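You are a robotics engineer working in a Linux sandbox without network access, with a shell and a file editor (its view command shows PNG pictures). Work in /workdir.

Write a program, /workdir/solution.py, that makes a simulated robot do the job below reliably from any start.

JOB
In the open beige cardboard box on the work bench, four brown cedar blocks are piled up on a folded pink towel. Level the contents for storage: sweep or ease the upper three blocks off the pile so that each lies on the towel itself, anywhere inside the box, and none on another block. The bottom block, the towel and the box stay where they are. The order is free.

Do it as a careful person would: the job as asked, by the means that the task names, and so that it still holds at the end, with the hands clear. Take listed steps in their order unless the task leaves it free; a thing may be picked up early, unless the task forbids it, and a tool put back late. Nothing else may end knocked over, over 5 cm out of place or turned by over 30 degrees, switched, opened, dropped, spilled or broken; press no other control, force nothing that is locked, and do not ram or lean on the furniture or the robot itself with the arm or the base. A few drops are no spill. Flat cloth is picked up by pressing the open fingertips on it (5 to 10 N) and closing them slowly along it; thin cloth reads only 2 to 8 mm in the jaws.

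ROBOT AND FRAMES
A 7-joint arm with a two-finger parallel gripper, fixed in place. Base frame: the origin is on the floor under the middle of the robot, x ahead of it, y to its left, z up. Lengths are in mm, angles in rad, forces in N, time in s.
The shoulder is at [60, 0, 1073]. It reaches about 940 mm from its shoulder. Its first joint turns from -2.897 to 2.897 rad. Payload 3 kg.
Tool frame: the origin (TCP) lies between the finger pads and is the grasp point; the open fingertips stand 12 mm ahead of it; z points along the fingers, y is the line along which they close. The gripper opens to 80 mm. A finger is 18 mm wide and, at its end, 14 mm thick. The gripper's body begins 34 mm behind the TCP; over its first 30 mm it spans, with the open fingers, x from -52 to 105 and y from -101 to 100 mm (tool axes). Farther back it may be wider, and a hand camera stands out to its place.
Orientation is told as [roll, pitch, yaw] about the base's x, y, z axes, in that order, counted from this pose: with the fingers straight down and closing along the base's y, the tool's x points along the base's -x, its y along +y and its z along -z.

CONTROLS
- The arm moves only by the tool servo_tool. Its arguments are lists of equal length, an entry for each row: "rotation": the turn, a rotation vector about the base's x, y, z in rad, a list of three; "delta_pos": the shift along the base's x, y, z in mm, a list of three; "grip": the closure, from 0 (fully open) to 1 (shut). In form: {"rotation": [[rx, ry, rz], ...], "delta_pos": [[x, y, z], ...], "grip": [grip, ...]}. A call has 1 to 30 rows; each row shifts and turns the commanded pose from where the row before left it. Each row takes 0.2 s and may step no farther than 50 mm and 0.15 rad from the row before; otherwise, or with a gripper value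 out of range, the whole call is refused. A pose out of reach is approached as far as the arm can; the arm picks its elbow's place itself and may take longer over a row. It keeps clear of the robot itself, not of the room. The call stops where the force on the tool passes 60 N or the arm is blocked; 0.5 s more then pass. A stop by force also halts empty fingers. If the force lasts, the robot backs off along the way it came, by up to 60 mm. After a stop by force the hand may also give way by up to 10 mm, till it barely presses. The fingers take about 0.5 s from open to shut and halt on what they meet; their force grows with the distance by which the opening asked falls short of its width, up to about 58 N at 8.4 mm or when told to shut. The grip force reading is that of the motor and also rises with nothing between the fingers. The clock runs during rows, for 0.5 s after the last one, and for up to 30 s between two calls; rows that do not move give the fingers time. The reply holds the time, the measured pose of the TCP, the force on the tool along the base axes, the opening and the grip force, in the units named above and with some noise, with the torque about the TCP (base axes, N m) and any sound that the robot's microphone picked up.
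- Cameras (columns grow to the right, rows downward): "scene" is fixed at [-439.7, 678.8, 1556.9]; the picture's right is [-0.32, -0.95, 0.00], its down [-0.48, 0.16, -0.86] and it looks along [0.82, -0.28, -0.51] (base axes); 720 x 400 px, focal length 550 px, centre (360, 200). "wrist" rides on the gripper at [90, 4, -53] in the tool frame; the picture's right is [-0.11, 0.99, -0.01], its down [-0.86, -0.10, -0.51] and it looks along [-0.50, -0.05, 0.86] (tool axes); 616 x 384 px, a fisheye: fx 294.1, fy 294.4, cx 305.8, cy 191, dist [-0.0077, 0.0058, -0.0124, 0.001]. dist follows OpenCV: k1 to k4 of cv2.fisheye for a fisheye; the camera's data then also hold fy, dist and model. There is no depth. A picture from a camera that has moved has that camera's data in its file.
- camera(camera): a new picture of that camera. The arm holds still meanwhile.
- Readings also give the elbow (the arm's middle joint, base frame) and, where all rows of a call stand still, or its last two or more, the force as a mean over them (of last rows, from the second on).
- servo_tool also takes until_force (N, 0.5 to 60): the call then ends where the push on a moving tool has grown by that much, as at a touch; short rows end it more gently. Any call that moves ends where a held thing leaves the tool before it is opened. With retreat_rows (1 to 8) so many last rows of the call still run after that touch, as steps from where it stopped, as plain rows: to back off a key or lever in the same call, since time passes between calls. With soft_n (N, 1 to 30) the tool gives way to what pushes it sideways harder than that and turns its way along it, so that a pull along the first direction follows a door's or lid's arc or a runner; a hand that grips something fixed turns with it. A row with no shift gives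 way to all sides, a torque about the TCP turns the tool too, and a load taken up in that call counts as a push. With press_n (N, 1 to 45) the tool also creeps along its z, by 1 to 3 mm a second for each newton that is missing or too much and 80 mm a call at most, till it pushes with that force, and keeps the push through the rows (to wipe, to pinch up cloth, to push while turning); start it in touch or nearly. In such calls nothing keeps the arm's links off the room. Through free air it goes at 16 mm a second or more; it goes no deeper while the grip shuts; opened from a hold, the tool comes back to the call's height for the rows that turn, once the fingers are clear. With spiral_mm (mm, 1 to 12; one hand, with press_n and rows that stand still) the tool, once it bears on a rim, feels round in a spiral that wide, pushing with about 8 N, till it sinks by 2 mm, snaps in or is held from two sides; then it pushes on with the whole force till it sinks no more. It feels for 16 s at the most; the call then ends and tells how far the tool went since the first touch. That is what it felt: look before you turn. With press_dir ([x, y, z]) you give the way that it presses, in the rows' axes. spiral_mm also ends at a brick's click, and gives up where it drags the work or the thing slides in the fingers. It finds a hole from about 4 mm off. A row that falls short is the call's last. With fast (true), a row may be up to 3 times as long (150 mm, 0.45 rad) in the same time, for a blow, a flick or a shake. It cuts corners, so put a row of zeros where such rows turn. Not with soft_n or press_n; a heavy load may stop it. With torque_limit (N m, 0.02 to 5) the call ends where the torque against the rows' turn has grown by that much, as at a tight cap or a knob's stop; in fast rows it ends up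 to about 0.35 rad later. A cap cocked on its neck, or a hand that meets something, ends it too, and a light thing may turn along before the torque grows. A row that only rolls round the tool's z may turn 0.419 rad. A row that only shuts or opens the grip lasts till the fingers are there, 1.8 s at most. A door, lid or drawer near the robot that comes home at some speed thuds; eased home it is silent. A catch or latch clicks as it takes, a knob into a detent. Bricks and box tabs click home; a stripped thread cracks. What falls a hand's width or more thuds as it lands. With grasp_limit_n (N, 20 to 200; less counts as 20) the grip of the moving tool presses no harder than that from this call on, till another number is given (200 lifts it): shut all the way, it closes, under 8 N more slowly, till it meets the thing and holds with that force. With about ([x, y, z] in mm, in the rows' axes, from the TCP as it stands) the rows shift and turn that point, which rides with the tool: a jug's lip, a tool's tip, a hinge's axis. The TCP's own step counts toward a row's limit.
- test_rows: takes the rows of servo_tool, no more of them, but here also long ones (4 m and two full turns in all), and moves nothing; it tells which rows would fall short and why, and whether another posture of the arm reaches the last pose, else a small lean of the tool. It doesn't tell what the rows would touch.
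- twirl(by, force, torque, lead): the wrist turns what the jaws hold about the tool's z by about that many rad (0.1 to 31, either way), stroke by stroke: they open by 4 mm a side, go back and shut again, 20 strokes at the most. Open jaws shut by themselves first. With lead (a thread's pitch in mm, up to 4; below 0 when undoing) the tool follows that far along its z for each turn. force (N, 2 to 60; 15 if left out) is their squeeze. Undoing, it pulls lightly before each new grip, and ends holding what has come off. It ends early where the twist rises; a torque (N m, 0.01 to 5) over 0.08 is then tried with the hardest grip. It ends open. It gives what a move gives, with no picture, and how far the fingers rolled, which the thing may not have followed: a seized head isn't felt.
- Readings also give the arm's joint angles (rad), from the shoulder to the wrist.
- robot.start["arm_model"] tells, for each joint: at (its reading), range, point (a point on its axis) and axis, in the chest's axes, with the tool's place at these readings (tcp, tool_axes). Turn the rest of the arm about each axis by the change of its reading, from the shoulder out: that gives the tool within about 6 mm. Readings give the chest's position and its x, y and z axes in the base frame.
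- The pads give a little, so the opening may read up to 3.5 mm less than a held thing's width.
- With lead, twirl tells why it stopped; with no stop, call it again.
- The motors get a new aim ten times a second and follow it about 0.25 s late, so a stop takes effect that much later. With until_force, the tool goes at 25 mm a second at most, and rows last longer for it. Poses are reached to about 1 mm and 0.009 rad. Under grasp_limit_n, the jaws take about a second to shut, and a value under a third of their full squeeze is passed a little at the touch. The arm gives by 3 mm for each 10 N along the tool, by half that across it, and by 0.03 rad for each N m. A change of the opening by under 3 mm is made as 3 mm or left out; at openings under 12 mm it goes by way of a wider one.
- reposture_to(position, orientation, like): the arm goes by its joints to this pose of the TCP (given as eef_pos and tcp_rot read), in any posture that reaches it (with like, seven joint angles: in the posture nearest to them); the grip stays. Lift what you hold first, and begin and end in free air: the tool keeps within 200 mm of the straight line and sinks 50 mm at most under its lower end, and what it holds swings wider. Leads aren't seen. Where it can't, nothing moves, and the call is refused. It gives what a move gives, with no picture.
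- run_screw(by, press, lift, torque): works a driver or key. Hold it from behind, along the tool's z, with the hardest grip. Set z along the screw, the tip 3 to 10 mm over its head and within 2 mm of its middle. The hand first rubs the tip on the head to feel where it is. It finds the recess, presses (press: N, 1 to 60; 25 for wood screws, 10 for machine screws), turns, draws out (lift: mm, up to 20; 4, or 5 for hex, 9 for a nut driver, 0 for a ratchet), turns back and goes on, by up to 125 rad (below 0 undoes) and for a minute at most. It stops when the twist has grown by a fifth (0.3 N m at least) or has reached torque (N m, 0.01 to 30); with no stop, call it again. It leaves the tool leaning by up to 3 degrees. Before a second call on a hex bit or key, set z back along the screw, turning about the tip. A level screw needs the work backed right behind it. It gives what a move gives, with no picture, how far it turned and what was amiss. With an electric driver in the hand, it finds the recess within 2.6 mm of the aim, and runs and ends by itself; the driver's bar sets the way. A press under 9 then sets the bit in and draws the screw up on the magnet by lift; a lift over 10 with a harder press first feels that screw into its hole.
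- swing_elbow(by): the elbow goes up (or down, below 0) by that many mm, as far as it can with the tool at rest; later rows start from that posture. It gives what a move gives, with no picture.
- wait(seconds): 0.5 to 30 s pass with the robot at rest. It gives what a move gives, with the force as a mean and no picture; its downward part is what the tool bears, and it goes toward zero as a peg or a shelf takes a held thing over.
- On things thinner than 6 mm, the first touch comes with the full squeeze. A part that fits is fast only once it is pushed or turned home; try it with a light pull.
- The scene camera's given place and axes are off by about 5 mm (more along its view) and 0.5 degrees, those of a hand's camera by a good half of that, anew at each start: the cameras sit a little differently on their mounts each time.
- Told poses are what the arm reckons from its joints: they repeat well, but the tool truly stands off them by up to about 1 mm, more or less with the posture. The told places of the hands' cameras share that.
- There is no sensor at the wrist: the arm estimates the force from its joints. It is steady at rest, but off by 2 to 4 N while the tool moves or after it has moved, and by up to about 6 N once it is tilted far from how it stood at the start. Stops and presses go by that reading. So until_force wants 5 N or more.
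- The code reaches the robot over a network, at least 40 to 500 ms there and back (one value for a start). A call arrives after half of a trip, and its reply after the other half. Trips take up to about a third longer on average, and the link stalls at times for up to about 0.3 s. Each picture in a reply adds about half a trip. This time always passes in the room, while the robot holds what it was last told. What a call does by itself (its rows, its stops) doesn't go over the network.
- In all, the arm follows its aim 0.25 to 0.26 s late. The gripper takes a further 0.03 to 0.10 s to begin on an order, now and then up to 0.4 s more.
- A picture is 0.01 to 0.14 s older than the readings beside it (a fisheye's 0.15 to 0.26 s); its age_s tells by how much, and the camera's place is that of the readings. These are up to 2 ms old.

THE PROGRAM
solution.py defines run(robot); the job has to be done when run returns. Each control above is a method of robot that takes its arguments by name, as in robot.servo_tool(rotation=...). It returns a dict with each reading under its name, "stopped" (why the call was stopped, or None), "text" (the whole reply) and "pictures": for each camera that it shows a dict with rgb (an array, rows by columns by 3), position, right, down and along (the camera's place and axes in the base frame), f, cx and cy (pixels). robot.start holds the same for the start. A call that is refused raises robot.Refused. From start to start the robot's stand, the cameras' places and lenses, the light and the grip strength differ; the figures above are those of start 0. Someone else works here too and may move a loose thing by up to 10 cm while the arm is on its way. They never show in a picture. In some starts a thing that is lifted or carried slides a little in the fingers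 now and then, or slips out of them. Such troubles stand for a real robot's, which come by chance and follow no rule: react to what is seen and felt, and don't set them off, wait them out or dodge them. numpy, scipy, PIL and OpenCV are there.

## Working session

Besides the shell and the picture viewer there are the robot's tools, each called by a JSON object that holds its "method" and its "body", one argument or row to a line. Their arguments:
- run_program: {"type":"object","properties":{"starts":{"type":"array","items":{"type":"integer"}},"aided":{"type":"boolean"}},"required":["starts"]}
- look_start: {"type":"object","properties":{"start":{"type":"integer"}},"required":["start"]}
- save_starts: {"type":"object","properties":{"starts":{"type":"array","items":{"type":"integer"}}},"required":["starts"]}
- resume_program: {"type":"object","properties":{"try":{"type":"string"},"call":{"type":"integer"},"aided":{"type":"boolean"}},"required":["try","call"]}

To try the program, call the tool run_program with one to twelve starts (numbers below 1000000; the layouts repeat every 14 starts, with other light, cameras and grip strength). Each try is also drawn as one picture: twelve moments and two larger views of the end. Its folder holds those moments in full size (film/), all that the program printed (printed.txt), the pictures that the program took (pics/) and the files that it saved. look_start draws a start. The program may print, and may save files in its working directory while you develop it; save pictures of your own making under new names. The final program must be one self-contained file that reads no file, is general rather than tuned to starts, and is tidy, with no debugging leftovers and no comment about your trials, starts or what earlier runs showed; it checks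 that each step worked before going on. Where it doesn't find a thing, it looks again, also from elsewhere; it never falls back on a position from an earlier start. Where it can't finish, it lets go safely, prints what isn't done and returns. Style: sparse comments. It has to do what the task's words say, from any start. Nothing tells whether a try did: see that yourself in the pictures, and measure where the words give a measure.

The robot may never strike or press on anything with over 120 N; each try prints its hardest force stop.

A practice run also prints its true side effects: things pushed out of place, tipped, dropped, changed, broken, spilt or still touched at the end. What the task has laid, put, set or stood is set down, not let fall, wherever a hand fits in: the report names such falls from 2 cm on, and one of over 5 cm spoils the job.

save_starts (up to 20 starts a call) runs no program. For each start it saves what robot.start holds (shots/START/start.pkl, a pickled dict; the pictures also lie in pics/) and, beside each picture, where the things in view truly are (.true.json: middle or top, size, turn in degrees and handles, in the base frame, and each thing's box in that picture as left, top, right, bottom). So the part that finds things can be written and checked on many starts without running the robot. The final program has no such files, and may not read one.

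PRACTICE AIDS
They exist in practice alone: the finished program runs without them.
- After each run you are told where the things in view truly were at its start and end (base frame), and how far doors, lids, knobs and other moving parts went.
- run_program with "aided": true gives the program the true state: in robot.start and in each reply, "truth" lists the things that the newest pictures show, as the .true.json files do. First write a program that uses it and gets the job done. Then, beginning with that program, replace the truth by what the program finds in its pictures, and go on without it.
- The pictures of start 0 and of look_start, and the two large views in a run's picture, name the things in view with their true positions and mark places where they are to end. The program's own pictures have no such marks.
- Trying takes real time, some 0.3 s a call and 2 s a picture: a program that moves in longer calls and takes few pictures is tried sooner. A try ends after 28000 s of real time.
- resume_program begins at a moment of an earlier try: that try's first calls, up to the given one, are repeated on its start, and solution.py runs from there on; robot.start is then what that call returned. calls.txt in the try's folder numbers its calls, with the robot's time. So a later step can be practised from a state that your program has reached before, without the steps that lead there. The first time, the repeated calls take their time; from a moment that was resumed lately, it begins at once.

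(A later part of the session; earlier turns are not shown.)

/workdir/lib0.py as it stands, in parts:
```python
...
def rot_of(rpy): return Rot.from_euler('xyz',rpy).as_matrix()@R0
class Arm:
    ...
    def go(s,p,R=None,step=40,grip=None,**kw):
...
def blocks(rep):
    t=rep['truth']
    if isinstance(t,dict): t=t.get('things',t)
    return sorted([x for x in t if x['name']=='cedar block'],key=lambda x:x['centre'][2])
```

{"method": "run_program", "body": {
  "starts": [0,4,10],
  "aided": true
}}

```text
start 0: the program ran to its end; ended at 26 s after 24 calls; force stops 0; side effects: none; picture: runs/002_start0/film.png
truly, at the start (base frame, mm): cedar block middle [474.0, 496.0, 968.0], turned -100.0 degrees; folded hand towel middle [474.0, 496.0, 871.0]; cedar block middle [474.0, 496.0, 947.0], turned -100.0 degrees; cedar block middle [474.0, 496.0, 927.0], turned -100.0 degrees; cedar block middle [474.0, 496.0, 907.0], turned -100.0 degrees
truly, at the end (base frame, mm): cedar block middle [522.0, 488.0, 917.0], turned -99.0 degrees; folded hand towel middle [474.0, 496.0, 871.0]; cedar block middle [443.0, 502.0, 916.0], turned -100.0 degrees; cedar block middle [486.0, 549.0, 907.0], turned -101.0 degrees; cedar block middle [474.0, 497.0, 906.0], turned -100.0 degrees; keepsake box middle [474.0, 496.0, 899.0], turned -100.0 degrees; spare bobbin middle [365.0, 702.0, 846.0], turned 33.0 degrees; thread spool middle [488.0, 775.0, 868.0], turned -25.0 degrees; spare bobbin middle [406.0, 777.0, 846.0], turned -50.0 degrees; sewing machine start key middle [672.0, 800.0, 1031.0], slid to -0.0 (shut 0.0, open 2.0); presser foot lever middle [628.0, 838.0, 1040.0], turned to 48.0 degrees (shut 0.0, open 50.0); handkerchief middle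 [251.0, 720.0, 840.0], its own corners [[163.0, 647.0, 840.0], [323.0, 632.0, 840.0], [339.0, 792.0, 840.0], [179.0, 807.0, 840.0]], 100% lying open; sewing machine needle bar middle [679.0, 821.0, 1011.0], slid to 0.0 (shut 0.0, open 26.0); thread spool middle [343.0, 820.0, 868.0], turned -41.0 degrees; sewing machine presser bar middle [684.0, 845.0, 965.0], slid to 12.9 (shut 0.0, open 13.0); sewing machine presser foot middle [683.0, 834.0, 922.0], slid to -0.0 (shut 0.0, open 5.0)
truly, parts that move: sewing machine start key slides from 0 (shut) to 2 (open) mm: -0 at the start, -0 to -0 on the way, -0 at the end; presser foot lever turns from 0 (shut) to 50 (open) degrees: 48 at the start, 48 to 48 on the way, 48 at the end; sewing machine needle bar slides from 0 (shut) to 26 (open) mm: 0 at the start, 0 to 0 on the way, 0 at the end; sewing machine presser bar slides from 0 (shut) to 13 (open) mm: 12.9 at the start, 12.9 to 12.9 on the way, 12.9 at the end; sewing machine presser foot slides from 0 (shut) to 5 (open) mm: -0 at the start, -0 to -0 on the way, -0 at the end
, 37.0, 20.0], 'yaw': -100.0, 'tilt': 7, 'foot_top_z': [893.0, 918.0]}
0 49 0 {'name': 'cedar block', 'centre': [522.0, 488.0, 917.0], 'size': [53.0, 37.0, 20.0], 'yaw': -99.0, 'tilt': 86, 'foot_top_z': [898.0, 936.0]}
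0 1 0 {'name': 'cedar block', 'centre': [475.0, 496.0, 926.0], 'size': [53.0, 37.0, 20.0], 'yaw': -100.0, 'tilt': 7, 'foot_top_z': [913.0, 938.0]}
0 5 0 {'name': 'cedar block', 'centre': [479.0, 495.0, 945.0], 'size': [53.0, 37.0, 20.0], 'yaw': -100.0, 'tilt': 7, 'foot_top_z': [933.0, 958.0]}
[508.4, 490.8, 954.1] [508.96067523 489.83548969 954.        ]
t: 16.2
eef_pos: [459.0, 498.2, 953.9]
tcp_rot: [0.002, 0.002, -0.176]
ft_force: [1.6, 0.7, -1.1]
moment: [0.03, 0.32, -0.01]
grip_width: 0.0
gripper_force: 44.3
joint angles: [0.597, 0.414, 0.328, 1.841, -0.161, 0.913, 1.173]
elbow: [209.0, 133.0, 1330.9]
joints allow a turn about the tool's z of: [1.047, -5.236]
chest position: [0.1, 0.1, 1072.9]
chest axes: [[1.0, 0.0, 0.0], [0.0, 1.0, 0.0], [0.0, 0.0, 1.0]]
1 -31 0 {'name': 'cedar block', 'centre': [443.0, 501.0, 916.0], 'size': [53.0, 37.0, 20.0], 'yaw': -100.0, 'tilt': 84, 'foot_top_z': [897.0, 935.0]}
1 49 0 {'name': 'cedar block', 'centre': [522.0, 488.0, 917.0], 'size': [53.0, 37.0, 20.0], 'yaw': -99.0, 'tilt': 86, 'foot_top_z': [898.0, 936.0]}
1 2 0 {'name': 'cedar block', 'centre': [476.0, 496.0, 926.0], 'size': [53.0, 37.0, 20.0], 'yaw': -100.0, 'tilt': 3, 'foot_top_z': [915.0, 937.0]}
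[466.5, 448.8, 933.6] [465.57806338 448.23682398 933.5       ]
t: 24.6
eef_pos: [477.4, 514.0, 933.4]
tcp_rot: [0.0, 0.0, -0.18]
ft_force: [-0.9, -1.3, 0.0]
moment: [0.1, -0.07, 0.0]
grip_width: 0.0
gripper_force: 44.1
joint angles: [0.627, 0.508, 0.297, 1.747, -0.182, 0.913, 1.18]
elbow: [226.0, 150.0, 1311.1]
joints allow a turn about the tool's z of: [1.047, -5.236]
chest position: [0.1, 0.1, 1072.9]
chest axes: [[1.0, 0.0, 0.0], [0.0, 1.0, 0.0], [0.0, 0.0, 1.0]]
2 0 1 {'name': 'cedar block', 'centre': [474.0, 497.0, 906.0], 'size': [53.0, 37.0, 20.0], 'yaw': -100.0, 'tilt': 2, 'foot_top_z': [895.0, 917.0]}
2 3 54 {'name': 'cedar block', 'centre': [486.0, 549.0, 907.0], 'size': [53.0, 37.0, 20.0], 'yaw': -101.0, 'tilt': 2, 'foot_top_z': [896.0, 918.0]}
2 -32 1 {'name': 'cedar block', 'centre': [443.0, 502.0, 916.0], 'size': [53.0, 37.0, 20.0], 'yaw': -100.0, 'tilt': 85, 'foot_top_z': [897.0, 936.0]}
2 49 0 {'name': 'cedar block', 'centre': [522.0, 488.0, 917.0], 'size': [53.0, 37.0, 20.0], 'yaw': -99.0, 'tilt': 86, 'foot_top_z': [898.0, 936.0]}

start 4: the program ran to its end; ended at 24 s after 24 calls; force stops 0; side effects: none; picture: runs/002_start4/film.png
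truly, at the start (base frame, mm): cedar block middle [453.0, 435.0, 1018.0], turned -87.0 degrees; folded hand towel middle [453.0, 435.0, 916.0]; cedar block middle [453.0, 435.0, 996.0], turned -87.0 degrees; cedar block middle [453.0, 435.0, 975.0], turned -87.0 degrees; cedar block middle [453.0, 435.0, 953.0], turned -87.0 degrees; keepsake box middle [453.0, 435.0, 945.0], turned -87.0 degrees
truly, at the end (base frame, mm): cedar block middle [536.0, 439.0, 962.0], turned -86.0 degrees; folded hand towel middle [453.0, 435.0, 916.0]; cedar block middle [510.0, 438.0, 961.0], turned -87.0 degrees; cedar block middle [452.0, 499.0, 953.0], turned -86.0 degrees; cedar block middle [453.0, 437.0, 953.0], turned -87.0 degrees; keepsake box middle [453.0, 435.0, 945.0], turned -87.0 degrees; spare bobbin middle [451.0, 665.0, 892.0], turned -51.0 degrees; spare bobbin middle [332.0, 640.0, 892.0], turned 12.0 degrees; thread spool middle [401.0, 716.0, 915.0], turned 33.0 degrees; sewing machine start key middle [629.0, 737.0, 1077.0], slid to -0.0 (shut 0.0, open 2.0); presser foot lever middle [583.0, 774.0, 1086.0], turned to 48.0 degrees (shut 0.0, open 50.0); sewing machine needle bar middle [636.0, 758.0, 1057.0], slid to 0.0 (shut 0.0, open 26.0); food tin middle [478.0, 770.0, 933.0], turned 121.0 degrees; handkerchief middle [209.0, 643.0, 886.0], its own corners [[123.0, 568.0, 886.0], [284.0, 557.0, 886.0], [295.0, 718.0, 886.0], [134.0, 729.0, 886.0]], 100% lying open; sewing machine presser bar middle [639.0, 782.0, 1011.0], slid to 12.9 (shut 0.0, open 13.0); sewing machine presser foot middle [638.0, 772.0, 968.0], slid to -0.0 (shut 0.0, open 5.0)
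truly, parts that move: sewing machine start key slides from 0 (shut) to 2 (open) mm: -0 at the start, -0 to -0 on the way, -0 at the end; presser foot lever turns from 0 (shut) to 50 (open) degrees: 48 at the start, 48 to 48 on the way, 48 at the end; sewing machine needle bar slides from 0 (shut) to 26 (open) mm: 0 at the start, 0 to 0 on the way, 0 at the end; sewing machine presser bar slides from 0 (shut) to 13 (open) mm: 12.9 at the start, 12.9 to 12.9 on the way, 12.9 at the end; sewing machine presser foot slides from 0 (shut) to 5 (open) mm: -0 at the start, -0 to -0 on the way, -0 at the end
.0, 22.0], 'yaw': -86.0, 'tilt': 88, 'foot_top_z': [944.0, 980.0]}
0 57 0 {'name': 'cedar block', 'centre': [510.0, 438.0, 962.0], 'size': [51.0, 36.0, 22.0], 'yaw': -87.0, 'tilt': 90, 'foot_top_z': [944.0, 980.0]}
0 2 0 {'name': 'cedar block', 'centre': [455.0, 435.0, 974.0], 'size': [51.0, 36.0, 22.0], 'yaw': -87.0, 'tilt': 6, 'foot_top_z': [961.0, 987.0]}
[487.8, 436.5, 1002.7] [ 487.95203372  436.83175847 1003.        ]
t: 14.2
eef_pos: [437.9, 434.7, 1002.6]
tcp_rot: [0.0, -0.002, 0.053]
ft_force: [0.2, -0.2, -0.6]
moment: [0.1, -0.02, 0.05]
grip_width: 0.0
gripper_force: 40.6
joint angles: [0.909, 0.155, -0.056, 2.056, 0.009, 0.929, 0.796]
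elbow: [143.1, 100.0, 1372.9]
joints allow a turn about the tool's z of: [1.222, -4.538]
chest position: [-0.0, -0.1, 1073.0]
chest axes: [[1.0, 0.0, 0.0], [0.0, 1.0, 0.0], [0.0, 0.0, 1.0]]
1 0 0 {'name': 'cedar block', 'centre': [453.0, 435.0, 952.0], 'size': [51.0, 36.0, 22.0], 'yaw': -87.0, 'tilt': 6, 'foot_top_z': [940.0, 965.0]}
1 83 0 {'name': 'cedar block', 'centre': [536.0, 439.0, 962.0], 'size': [51.0, 36.0, 22.0], 'yaw': -86.0, 'tilt': 88, 'foot_top_z': [944.0, 980.0]}
1 57 0 {'name': 'cedar block', 'centre': [510.0, 438.0, 962.0], 'size': [51.0, 36.0, 22.0], 'yaw': -87.0, 'tilt': 90, 'foot_top_z': [944.0, 980.0]}
1 2 0 {'name': 'cedar block', 'centre': [455.0, 435.0, 974.0], 'size': [51.0, 36.0, 22.0], 'yaw': -87.0, 'tilt': 6, 'foot_top_z': [961.0, 987.0]}
[456.4, 386.9, 980.7] [455.48595792 387.5650971  981.5       ]
t: 21.9
eef_pos: [451.7, 453.3, 981.8]
tcp_rot: [-0.005, 0.002, 0.049]
ft_force: [0.2, -1.6, -1.9]
moment: [0.23, -0.1, -0.06]
grip_width: 0.0
gripper_force: 45.2
joint angles: [0.88, 0.25, -0.021, 1.979, 0.003, 0.918, 0.808]
elbow: [161.9, 120.1, 1358.9]
joints allow a turn about the tool's z of: [1.222, -4.538]
chest position: [-0.0, -0.1, 1073.0]
chest axes: [[1.0, 0.0, 0.0], [0.0, 1.0, 0.0], [0.0, 0.0, 1.0]]
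2 2 64 {'name': 'cedar block', 'centre': [452.0, 499.0, 953.0], 'size': [51.0, 36.0, 22.0], 'yaw': -86.0, 'tilt': 4, 'foot_top_z': [940.0, 965.0]}
2 0 2 {'name': 'cedar block', 'centre': [453.0, 437.0, 953.0], 'size': [51.0, 36.0, 22.0], 'yaw': -87.0, 'tilt': 5, 'foot_top_z': [940.0, 966.0]}
2 57 0 {'name': 'cedar block', 'centre': [510.0, 438.0, 961.0], 'size': [51.0, 36.0, 22.0], 'yaw': -87.0, 'tilt': 91, 'foot_top_z': [943.0, 979.0]}
2 83 0 {'name': 'cedar block', 'centre': [536.0, 439.0, 962.0], 'size': [51.0, 36.0, 22.0], 'yaw': -86.0, 'tilt': 87, 'foot_top_z': [943.0, 980.0]}

start 10: the program ran to its end; ended at 23 s after 24 calls; force stops 0; side effects: none; picture: runs/002_start10/film.png
truly, at the start (base frame, mm): cedar block middle [432.0, 537.0, 788.0], turned -80.0 degrees; folded hand towel middle [432.0, 537.0, 711.0]; cedar block middle [432.0, 537.0, 773.0], turned -80.0 degrees; cedar block middle [432.0, 537.0, 758.0], turned -80.0 degrees; cedar block middle [432.0, 537.0, 743.0], turned -80.0 degrees; keepsake box middle [432.0, 537.0, 736.0], turned -80.0 degrees; spare bobbin middle [358.0, 678.0, 690.0], turned 25.0 degrees; handkerchief middle [193.0, 684.0, 685.0], its own corners [[130.0, 608.0, 685.0], [269.0, 621.0, 685.0], [256.0, 761.0, 685.0], [116.0, 747.0, 685.0]], 100% lying open; spare bobbin middle [325.0, 737.0, 690.0], turned -62.0 degrees
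truly, at the end (base frame, mm): cedar block middle [459.0, 542.0, 752.0], turned -80.0 degrees; folded hand towel middle [432.0, 537.0, 711.0]; cedar block middle [410.0, 534.0, 752.0], turned -80.0 degrees; cedar block middle [425.0, 584.0, 743.0], turned -80.0 degrees; cedar block middle [433.0, 540.0, 743.0], turned -80.0 degrees; keepsake box middle [432.0, 537.0, 736.0], turned -80.0 degrees; spare bobbin middle [358.0, 678.0, 690.0], turned 25.0 degrees; spare bobbin middle [325.0, 737.0, 690.0], turned -62.0 degrees; thread spool middle [423.0, 790.0, 707.0], turned 27.0 degrees; sewing machine start key middle [539.0, 824.0, 851.0], slid to -0.0 (shut 0.0, open 2.0); presser foot lever middle [495.0, 849.0, 858.0], turned to 48.0 degrees (shut 0.0, open 50.0); sewing machine needle bar middle [542.0, 843.0, 834.0], slid to 0.0 (shut 0.0, open 22.0); handkerchief middle [193.0, 684.0, 685.0], its own corners [[130.0, 608.0, 685.0], [269.0, 621.0, 685.0], [256.0, 761.0, 685.0], [116.0, 747.0, 685.0]], 100% lying open; thread spool middle [330.0, 821.0, 707.0], turned 48.0 degrees; sewing machine presser bar middle [541.0, 865.0, 793.0], slid to 11.2 (shut 0.0, open 12.0); thread spool middle [233.0, 780.0, 707.0], turned 1.0 degrees
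truly, parts that move: sewing machine start key slides from 0 (shut) to 2 (open) mm: -0 at the start, -0 to -0 on the way, -0 at the end; presser foot lever turns from 0 (shut) to 50 (open) degrees: 48 at the start, 48 to 48 on the way, 48 at the end; sewing machine needle bar slides from 0 (shut) to 22 (open) mm: 0 at the start, 0 to 0 on the way, 0 at the end; sewing machine presser bar slides from 0 (shut) to 12 (open) mm: 11.2 at the start, 11.2 to 11.2 on the way, 11.2 at the end; sewing machine presser foot slides from 0 (shut) to 5 (open) mm: -0 at the start, -0 to -0 on the way, -0 at the end
0, 31.0, 15.0], 'yaw': -80.0, 'tilt': 2, 'foot_top_z': [735.0, 751.0]}
0 27 0 {'name': 'cedar block', 'centre': [459.0, 542.0, 751.0], 'size': [45.0, 31.0, 15.0], 'yaw': -80.0, 'tilt': 86, 'foot_top_z': [735.0, 767.0]}
0 0 1 {'name': 'cedar block', 'centre': [432.0, 538.0, 758.0], 'size': [45.0, 31.0, 15.0], 'yaw': -80.0, 'tilt': 2, 'foot_top_z': [750.0, 766.0]}
0 1 1 {'name': 'cedar block', 'centre': [433.0, 538.0, 773.0], 'size': [45.0, 31.0, 15.0], 'yaw': -80.0, 'tilt': 2, 'foot_top_z': [765.0, 781.0]}
[464.2, 543.0, 783.8] [464.00625197 542.64356577 783.        ]
t: 14.1
eef_pos: [419.0, 534.5, 782.8]
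tcp_rot: [-0.007, 0.0, 0.175]
ft_force: [-1.2, 0.7, -1.0]
moment: [0.03, -0.26, -0.07]
grip_width: 0.0
gripper_force: 20.4
joint angles: [0.951, 0.714, 0.03, 1.817, -0.042, 0.616, 0.834]
elbow: [213.9, 220.9, 1258.0]
joints allow a turn about the tool's z of: [1.745, -5.061]
chest position: [0.1, 0.1, 1072.9]
chest axes: [[1.0, 0.0, 0.0], [0.0, 1.0, 0.0], [0.0, 0.0, 1.0]]
1 27 0 {'name': 'cedar block', 'centre': [459.0, 542.0, 751.0], 'size': [45.0, 31.0, 15.0], 'yaw': -80.0, 'tilt': 87, 'foot_top_z': [735.0, 767.0]}
1 -22 1 {'name': 'cedar block', 'centre': [410.0, 534.0, 752.0], 'size': [45.0, 31.0, 15.0], 'yaw': -80.0, 'tilt': 88, 'foot_top_z': [736.0, 768.0]}
1 1 1 {'name': 'cedar block', 'centre': [433.0, 538.0, 758.0], 'size': [45.0, 31.0, 15.0], 'yaw': -80.0, 'tilt': 1, 'foot_top_z': [750.0, 766.0]}
[440.2, 492.9, 767.8] [439.72734391 493.17605499 768.        ]
t: 21.6
eef_pos: [429.0, 551.3, 767.9]
tcp_rot: [0.0, 0.002, 0.175]
ft_force: [-0.6, -0.1, -0.2]
moment: [-0.07, -0.19, -0.13]
grip_width: 0.0
gripper_force: 22.9
joint angles: [0.969, 0.791, 0.012, 1.721, -0.014, 0.632, 0.813]
elbow: [218.9, 233.8, 1236.9]
joints allow a turn about the tool's z of: [1.745, -5.061]
chest position: [0.1, 0.2, 1072.9]
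chest axes: [[1.0, 0.0, 0.0], [0.0, 1.0, 0.0], [0.0, 0.0, 1.0]]
2 1 48 {'name': 'cedar block', 'centre': [425.0, 584.0, 743.0], 'size': [45.0, 31.0, 15.0], 'yaw': -80.0, 'tilt': 1, 'foot_top_z': [735.0, 751.0]}
2 2 3 {'name': 'cedar block', 'centre': [433.0, 540.0, 743.0], 'size': [45.0, 31.0, 15.0], 'yaw': -80.0, 'tilt': 0, 'foot_top_z': [735.0, 751.0]}
2 27 0 {'name': 'cedar block', 'centre': [459.0, 542.0, 752.0], 'size': [45.0, 31.0, 15.0], 'yaw': -80.0, 'tilt': 88, 'foot_top_z': [735.0, 768.0]}
2 -22 1 {'name': 'cedar block', 'centre': [410.0, 534.0, 752.0], 'size': [45.0, 31.0, 15.0], 'yaw': -80.0, 'tilt': 87, 'foot_top_z': [735.0, 768.0]}
```

View /workdir/runs/002_start0/film.png

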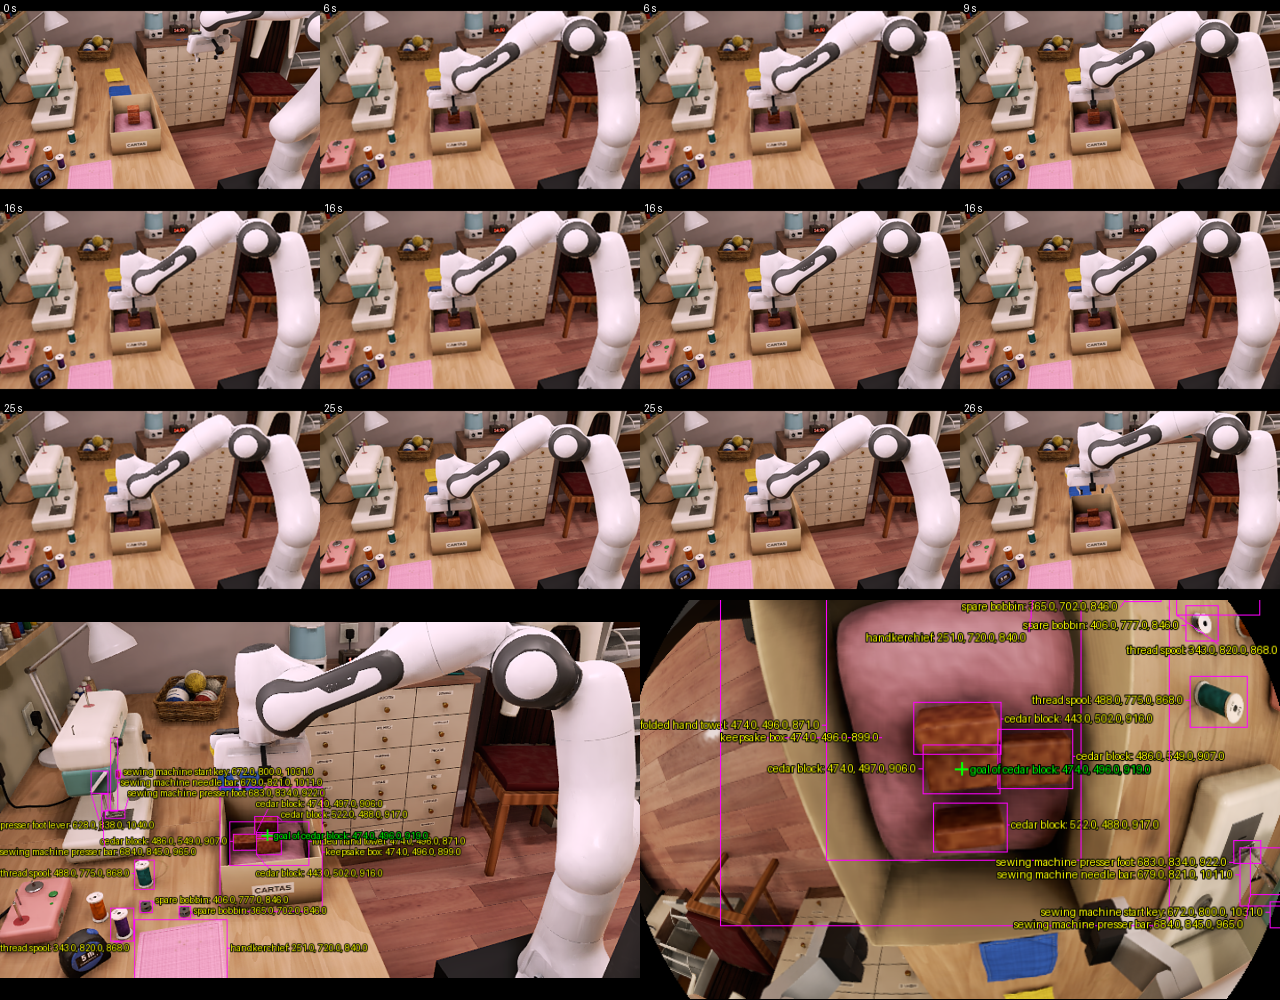

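```bash
cd /workdir; ls runs runs/002_start0 runs/002_start0/pics; cat runs/002_start0/calls.txt | cut -c1-150; head -c 2500 runs/002_start0/printed.txt
cat > mont.py <<'E'
import sys
from PIL import Image
out=sys.argv[1]; cols=int(sys.argv[2]); fs=sys.argv[3:]
ims=[Image.open(f).convert('RGB') for f in fs]
w=max(i.width for i in ims);h=max(i.height for i in ims)
M=Image.new('RGB',(w*cols,h*((len(ims)+cols-1)//cols)))
for k,i in enumerate(ims): M.paste(i,((k%cols)*w,(k//cols)*h))
M.save(out)
E
python3 mont.py pics/m.png 2 $(ls runs/002_start0/pics/*wrist.png | head -8)
```

```text
runs:
002_start0
002_start10
002_start4

runs/002_start0:
calls.txt
film
film.png
pics
printed.txt
solution.py

runs/002_start0/pics:
000_scene.json
000_scene.png
000_wrist.json
000_wrist.png
003_wrist.json
003_wrist.png
007_wrist.json
007_wrist.png
009_scene.json
009_scene.png
011_wrist.json
011_wrist.png
014_wrist.json
014_wrist.png
017_scene.json
017_scene.png
019_wrist.json
019_wrist.png
022_wrist.json
022_wrist.png
025_scene.json
025_scene.png
027_wrist.json
027_wrist.png
1 0.8 s servo_tool
2 3.4 s servo_tool
3 3.6 s camera
4 4.7 s servo_tool
5 5.9 s servo_tool
6 6.0 s camera
7 8.9 s servo_tool
8 9.0 s camera
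9 10.3 s servo_tool
10 10.5 s camera
11 11.7 s servo_tool
12 13.2 s servo_tool
13 13.3 s camera
14 16.2 s servo_tool
15 16.3 s camera
16 17.6 s servo_tool
17 17.7 s camera
18 19.4 s servo_tool
19 21.0 s servo_tool
20 21.1 s camera
21 24.6 s servo_tool
22 24.8 s camera
23 26.2 s servo_tool
24 26.4 s camera
[{'name': 'cedar block', 'centre': [474.0, 496.0, 968.0], 'size': [53.0, 37.0, 20.0], 'yaw': -100.0, 'tilt': 0, 'foot_top_z': [958.0, 978.0]}, {'name': 'folded hand towel', 'centre': [474.0, 496.0, 871.0], 'corners': [[615.0, 563.0, 889.0], [363.0, 606.0, 889.0], [332.0, 430.0, 889.0], [585.0, 386.0, 889.0]], 'top_z': 901.0}, {'name': 'cedar block', 'centre': [474.0, 496.0, 947.0], 'size': [53.0, 37.0, 20.0], 'yaw': -100.0, 'tilt': 0, 'foot_top_z': [937.0, 958.0]}, {'name': 'cedar block', 'centre': [474.0, 496.0, 927.0], 'size': [53.0, 37.0, 20.0], 'yaw': -100.0, 'tilt': 0, 'foot_top_z': [917.0, 937.0]}, {'name': 'cedar block', 'centre': [474.0, 496.0, 907.0], 'size': [53.0, 37.0, 20.0], 'yaw': -100.0, 'tilt': 0, 'foot_top_z': [897.0, 917.0]}]
t: 3.4
eef_pos: [473.1, 496.2, 1077.2]
tcp_rot: [-0.005, 0.0, -0.178]
ft_force: [-0.1, 1.0, 0.9]
moment: [-0.09, -0.06, 0.02]
grip_width: 80.2
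gripper_force: 0.1
joint angles: [0.565, 0.316, 0.358, 1.653, -0.119, 1.201, 1.129]
elbow: [189.1, 116.0, 1349.0]
joints allow a turn about the tool's z of: [1.047, -5.236]
chest position: [0.1, 0.1, 1072.9]
chest axes: [[1.0, 0.0, 0.0], [0.0, 1.0, 0.0], [0.0, 0.0, 1.0]] dict_keys(['stopped', 'text', 't', 'eef_pos', 'tcp_rot', 'ft_force', 'moment', 'grip_width', 'gripper_force', 'joint angles', 'elbow', "joints allow a turn about the tool's z of", 'chest position', 'chest axes', 'truth', 'pictures']) dict_keys([])
[439.1, 502.5, 974.1] [439.03932477 502.16451031 974.5       ]
t: 8.9
eef_pos: [489.8, 493.2, 974.1]
tcp_rot: [0.0, -0.002, -0.178]
ft_force: [-1.2, -0.4, 0.2]
moment: [0.03, -0.07, -0.02]
grip_width: 0.0
gripper_force: 40.6
joint angles: [0.567, 0.433, 0.326, 1.756, -0.164, 0.979, 1.134]
elbow: [216.8, 130.9, 1327.1]
joints allow a turn about the tool's z of: [1.047, -5.236]
chest position: [0.1, 0.1, 1072.9]
chest axes: [[1.0, 0.0, 0.0], [0.0, 1.0, 0.0], [0.0, 0.0, 1.0]]
0 -2 0 {'name': 'cedar block', 'centre': [472.0, 496.0, 905.0], 'size': [53.0, 37.0, 20.0], 'yaw': -100.0, 'tilt': 7, 'foot_top_z': [893.0, 918.0]}
0 49 0 {'name': 'cedar block', 'centre': [522.0, 488.0, 917.0], 'size': [53.0, 37.0, 20.0], 'yaw': -99.0, 'tilt': 86, 'foot_top_z': [898.0, 936.0]}
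0 1 0 {'name': 'cedar block', 'centre': [475.0, 496.0, 926.0], 'size': [53.0, 37.0, 20.0], 'yaw': -100.0, 'tilt': 7, 'foot_top_z': [913.0, 938.0]}
0 5 0 {'name': 'cedar block', 'centre': [479.0, 495.0, 945.0], 'size': [53.0, 37.0, 20.0], 'yaw': -100.0, 'tilt': 7, 'foot_top_z': [933.0, 958.0]}
[508.4, 490.8, 
```

View /workdir/pics/m.png

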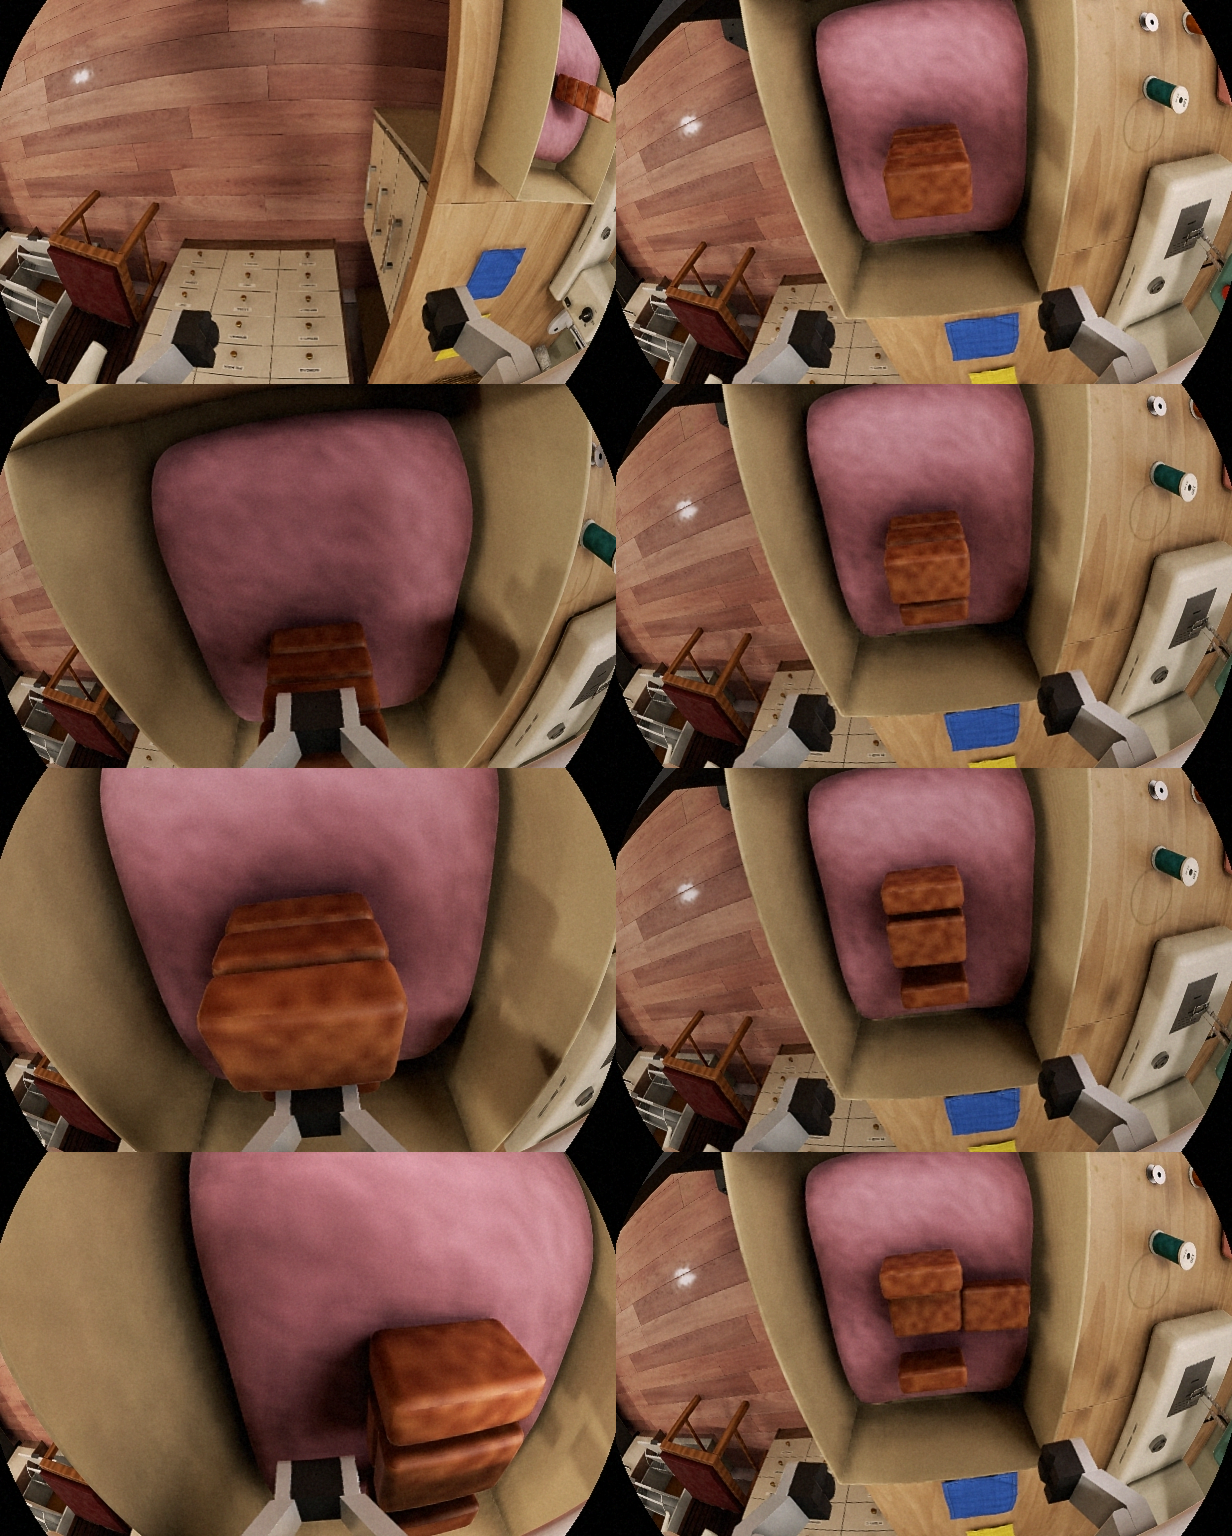

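```bash
cd /workdir; cat lib0.py > solution.py; cat >> solution.py <<'E'
def run(robot):
    a=Arm(robot); log=open('log.txt','w')
    B=blocks(robot.start); top=B[-1]; L,W,H=top['size']; c=np.array(top['centre'])
    yaw=np.radians(top['yaw']+90); u=np.array([np.cos(yaw),np.sin(yaw),0]); v=np.array([-u[1],u[0],0]); Z=np.array([0,0,1.])
    ztop=top['foot_top_z'][1]; H=(B[-1]['centre'][2]-B[-3]['centre'][2])/2
    c[2]=0; z0=ztop-4*H
    def show(tag,r):
        p=np.array(r['eef_pos'])-c
        s=f"{tag} tcp {p@u:.0f} {p@v:.0f} tip{p[2]-12-z0:.0f} |"
        for b in [x for x in r['truth'] if x['name']=='cedar block']:
            q=np.array(b['centre'])-c
            s+=f" ({q@u:.0f},{q@v:.0f},{q[2]-z0:.0f} t{b['tilt']} y{b['yaw']-top['yaw']:.0f})"
        print(s,file=log,flush=True)
    R=rot_of([0,0,yaw])
    a.go([*a.p[:2],max(a.p[2],ztop+120)])
    r=a.go(c+Z*(ztop+100),R)
    robot.camera(camera='wrist')
    for k,d in enumerate((u,-u,v)):
        half=(W if k<2 else L)/2; f=9 if k<2 else 14
        z=ztop-H*(k+1)+5+12
        s=c-d*(half+f+8)
        a.go(s+Z*(ztop+30),grip=1.0)
        r=a.go(s+Z*z,step=15)
        for x in np.arange(4,2*half+15,4):
            r=a.go(s+d*x+Z*z,step=5); show(k,r)
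        a.go(c+Z*(ztop+80),grip=0)
        r=robot.camera(camera='wrist'); show('end',r)
E
```

```text
(no output)
```

{"method": "run_program", "body": {
  "starts": [4],
  "aided": true
}}

```text
start 4: the program crashed; ended at 16 s after 19 calls; force stops 0; side effects: none; picture: runs/003_start4/film.png
truly, at the start (base frame, mm): cedar block middle [453.0, 435.0, 1018.0], turned -87.0 degrees; folded hand towel middle [453.0, 435.0, 916.0]; cedar block middle [453.0, 435.0, 996.0], turned -87.0 degrees; cedar block middle [453.0, 435.0, 975.0], turned -87.0 degrees; cedar block middle [453.0, 435.0, 953.0], turned -87.0 degrees; keepsake box middle [453.0, 435.0, 945.0], turned -87.0 degrees
truly, at the end (base frame, mm): cedar block middle [561.0, 435.0, 961.0], turned -89.0 degrees; folded hand towel middle [453.0, 435.0, 916.0]; cedar block middle [516.0, 434.0, 962.0], turned -88.0 degrees; cedar block middle [457.0, 434.0, 972.0], turned -88.0 degrees; cedar block middle [453.0, 434.0, 951.0], turned -88.0 degrees; keepsake box middle [453.0, 435.0, 945.0], turned -87.0 degrees; spare bobbin middle [451.0, 665.0, 892.0], turned -51.0 degrees; spare bobbin middle [332.0, 640.0, 892.0], turned 12.0 degrees; thread spool middle [401.0, 716.0, 915.0], turned 33.0 degrees; sewing machine start key middle [629.0, 737.0, 1077.0], slid to -0.0 (shut 0.0, open 2.0); presser foot lever middle [583.0, 774.0, 1086.0], turned to 48.0 degrees (shut 0.0, open 50.0); sewing machine needle bar middle [636.0, 758.0, 1057.0], slid to 0.0 (shut 0.0, open 26.0); food tin middle [478.0, 770.0, 933.0], turned 121.0 degrees; handkerchief middle [209.0, 643.0, 886.0], its own corners [[123.0, 568.0, 886.0], [284.0, 557.0, 886.0], [295.0, 718.0, 886.0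], [134.0, 729.0, 886.0]], 100% lying open; sewing machine presser bar middle [639.0, 782.0, 1011.0], slid to 12.9 (shut 0.0, open 13.0); sewing machine presser foot middle [638.0, 772.0, 968.0], slid to -0.0 (shut 0.0, open 5.0)
truly, parts that move: sewing machine start key slides from 0 (shut) to 2 (open) mm: -0 at the start, -0 to -0 on the way, -0 at the end; presser foot lever turns from 0 (shut) to 50 (open) degrees: 48 at the start, 48 to 48 on the way, 48 at the end; sewing machine needle bar slides from 0 (shut) to 26 (open) mm: 0 at the start, 0 to 0 on the way, 0 at the end; sewing machine presser bar slides from 0 (shut) to 13 (open) mm: 12.9 at the start, 12.9 to 12.9 on the way, 12.9 at the end; sewing machine presser foot slides from 0 (shut) to 5 (open) mm: -0 at the start, -0 to -0 on the way, -0 at the end
Traceback (most recent call last):
  File "solution.py", line 54, in run
    r=robot.camera(camera='wrist'); show('end',r)
                                    ~~~~^^^^^^^^^
  File "solution.py", line 35, in show
    p=np.array(r['eef_pos'])-c
               ~^^^^^^^^^^^
KeyError: 'eef_pos'
```

```bash
cd /workdir; cat $(ls -d runs/*_start4 | tail -1)/log.txt; python3 -c "import mujoco" ; pip list 2>/dev/null | head -40
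```

```text
0 tcp -31 1 tip69 | (0,0,75 t0 y0) (0,0,53 t0 y0) (0,0,32 t0 y0) (0,0,10 t0 y0)
0 tcp -27 -1 tip69 | (0,0,75 t0 y0) (0,0,53 t0 y0) (0,0,32 t0 y0) (0,0,10 t0 y0)
0 tcp -23 1 tip69 | (4,-0,75 t3 y0) (3,-0,53 t3 y0) (1,-0,31 t2 y0) (1,-0,10 t2 y0)
0 tcp -19 -0 tip70 | (8,1,74 t6 y0) (5,1,52 t6 y0) (3,-0,31 t6 y0) (1,-0,9 t6 y0)
0 tcp -15 0 tip70 | (13,0,72 t9 y0) (9,1,51 t9 y0) (4,-0,30 t9 y0) (0,0,8 t9 y0)
0 tcp -11 0 tip70 | (16,-1,71 t12 y0) (11,-1,50 t12 y0) (5,-0,29 t12 y0) (0,0,8 t12 y0)
0 tcp -7 -1 tip69 | (24,-1,68 t15 y1) (17,-1,48 t15 y1) (6,-0,28 t15 y0) (0,0,7 t15 y0)
0 tcp -3 1 tip70 | (39,-3,63 t21 y0) (31,-3,43 t21 y0) (7,-1,28 t19 y0) (0,0,7 t19 y0)
0 tcp 1 0 tip70 | (108,-6,18 t101 y-2) (63,-4,19 t90 y-1) (5,-1,29 t12 y-1) (-0,-1,8 t12 y-1)
0 tcp 5 0 tip70 | (108,-6,18 t101 y-2) (63,-4,19 t90 y-1) (4,-1,29 t12 y-1) (-0,-1,8 t12 y-1)
0 tcp 9 -1 tip69 | (108,-6,18 t101 y-2) (63,-4,19 t90 y-1) (4,-1,29 t12 y-1) (-0,-1,8 t12 y-1)
0 tcp 12 1 tip70 | (108,-6,18 t101 y-2) (63,-4,19 t90 y-1) (4,-1,29 t12 y-1) (-0,-1,8 t12 y-1)
```

```bash
cd /workdir; cat > exp_head.py <<'E'
def setup(robot):
    g=globals()
    a=Arm(robot); log=open('log.txt','w')
    B=blocks(robot.start); top=B[-1]; L,W,H=top['size']; c=np.array(top['centre'])
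    yaw=np.radians(top['yaw']+90); u=np.array([np.cos(yaw),np.sin(yaw),0]); v=np.array([-u[1],u[0],0]); Z=np.array([0,0,1.])
    ztop=top['foot_top_z'][1]; c[2]=0
    R=rot_of([0,0,yaw])
    a.go([*a.p[:2],max(a.p[2],ztop+120)])
    r=a.go(c+Z*(ztop+100),R)
    r=robot.camera(camera='wrist'); B=blocks(r); top=B[-1]
    if np.linalg.norm(c[:2]-top['centre'][:2])>3: print('MOVED',c,top)
    c=np.array(top['centre']);c[2]=0
    H=(B[-1]['centre'][2]-B[0]['centre'][2])/3; z0=ztop-4*H
    print('size',L,W,H,file=log)
    def show(tag):
        r=a.last
        p=np.array(r['eef_pos'])-c
        s=f"{tag} tcp {p@u:.1f} {p@v:.1f} tip{p[2]-12-z0:.1f} |"
        for b in [x for x in r['truth'] if x['name']=='cedar block']:
            q=np.array(b['centre'])-c
            s+=f" ({q@u:.0f},{q@v:.0f},{q[2]-z0:.0f} t{b['tilt']} y{b['yaw']-top['yaw']:.0f})"
        for l in r['text'].split('\n'):
            if 'sound' in l or 'hear' in l: s+=' '+l
        print(s,file=log,flush=True)
    g.update(locals())
E
cat lib0.py exp_head.py > solution.py; cat >> solution.py <<'E'
def run(robot):
    setup(robot)
    for k,d in enumerate((u,-u,v)):
        half=(W if k<2 else L)/2; f=9 if k<2 else 14
        z=ztop-H*(k+1)+H*0.42+12
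        s=c-d*(half+f+20)
        a.go(s+Z*(ztop+30),grip=1.0)
        r=a.go(s+Z*z,step=15); show('pre')
        r=a.go(c+d*(half-f+15)+Z*z,step=45); show(k)
        a.go(np.array(r['eef_pos'])+Z*40)
E
```

```text
(no output)
```

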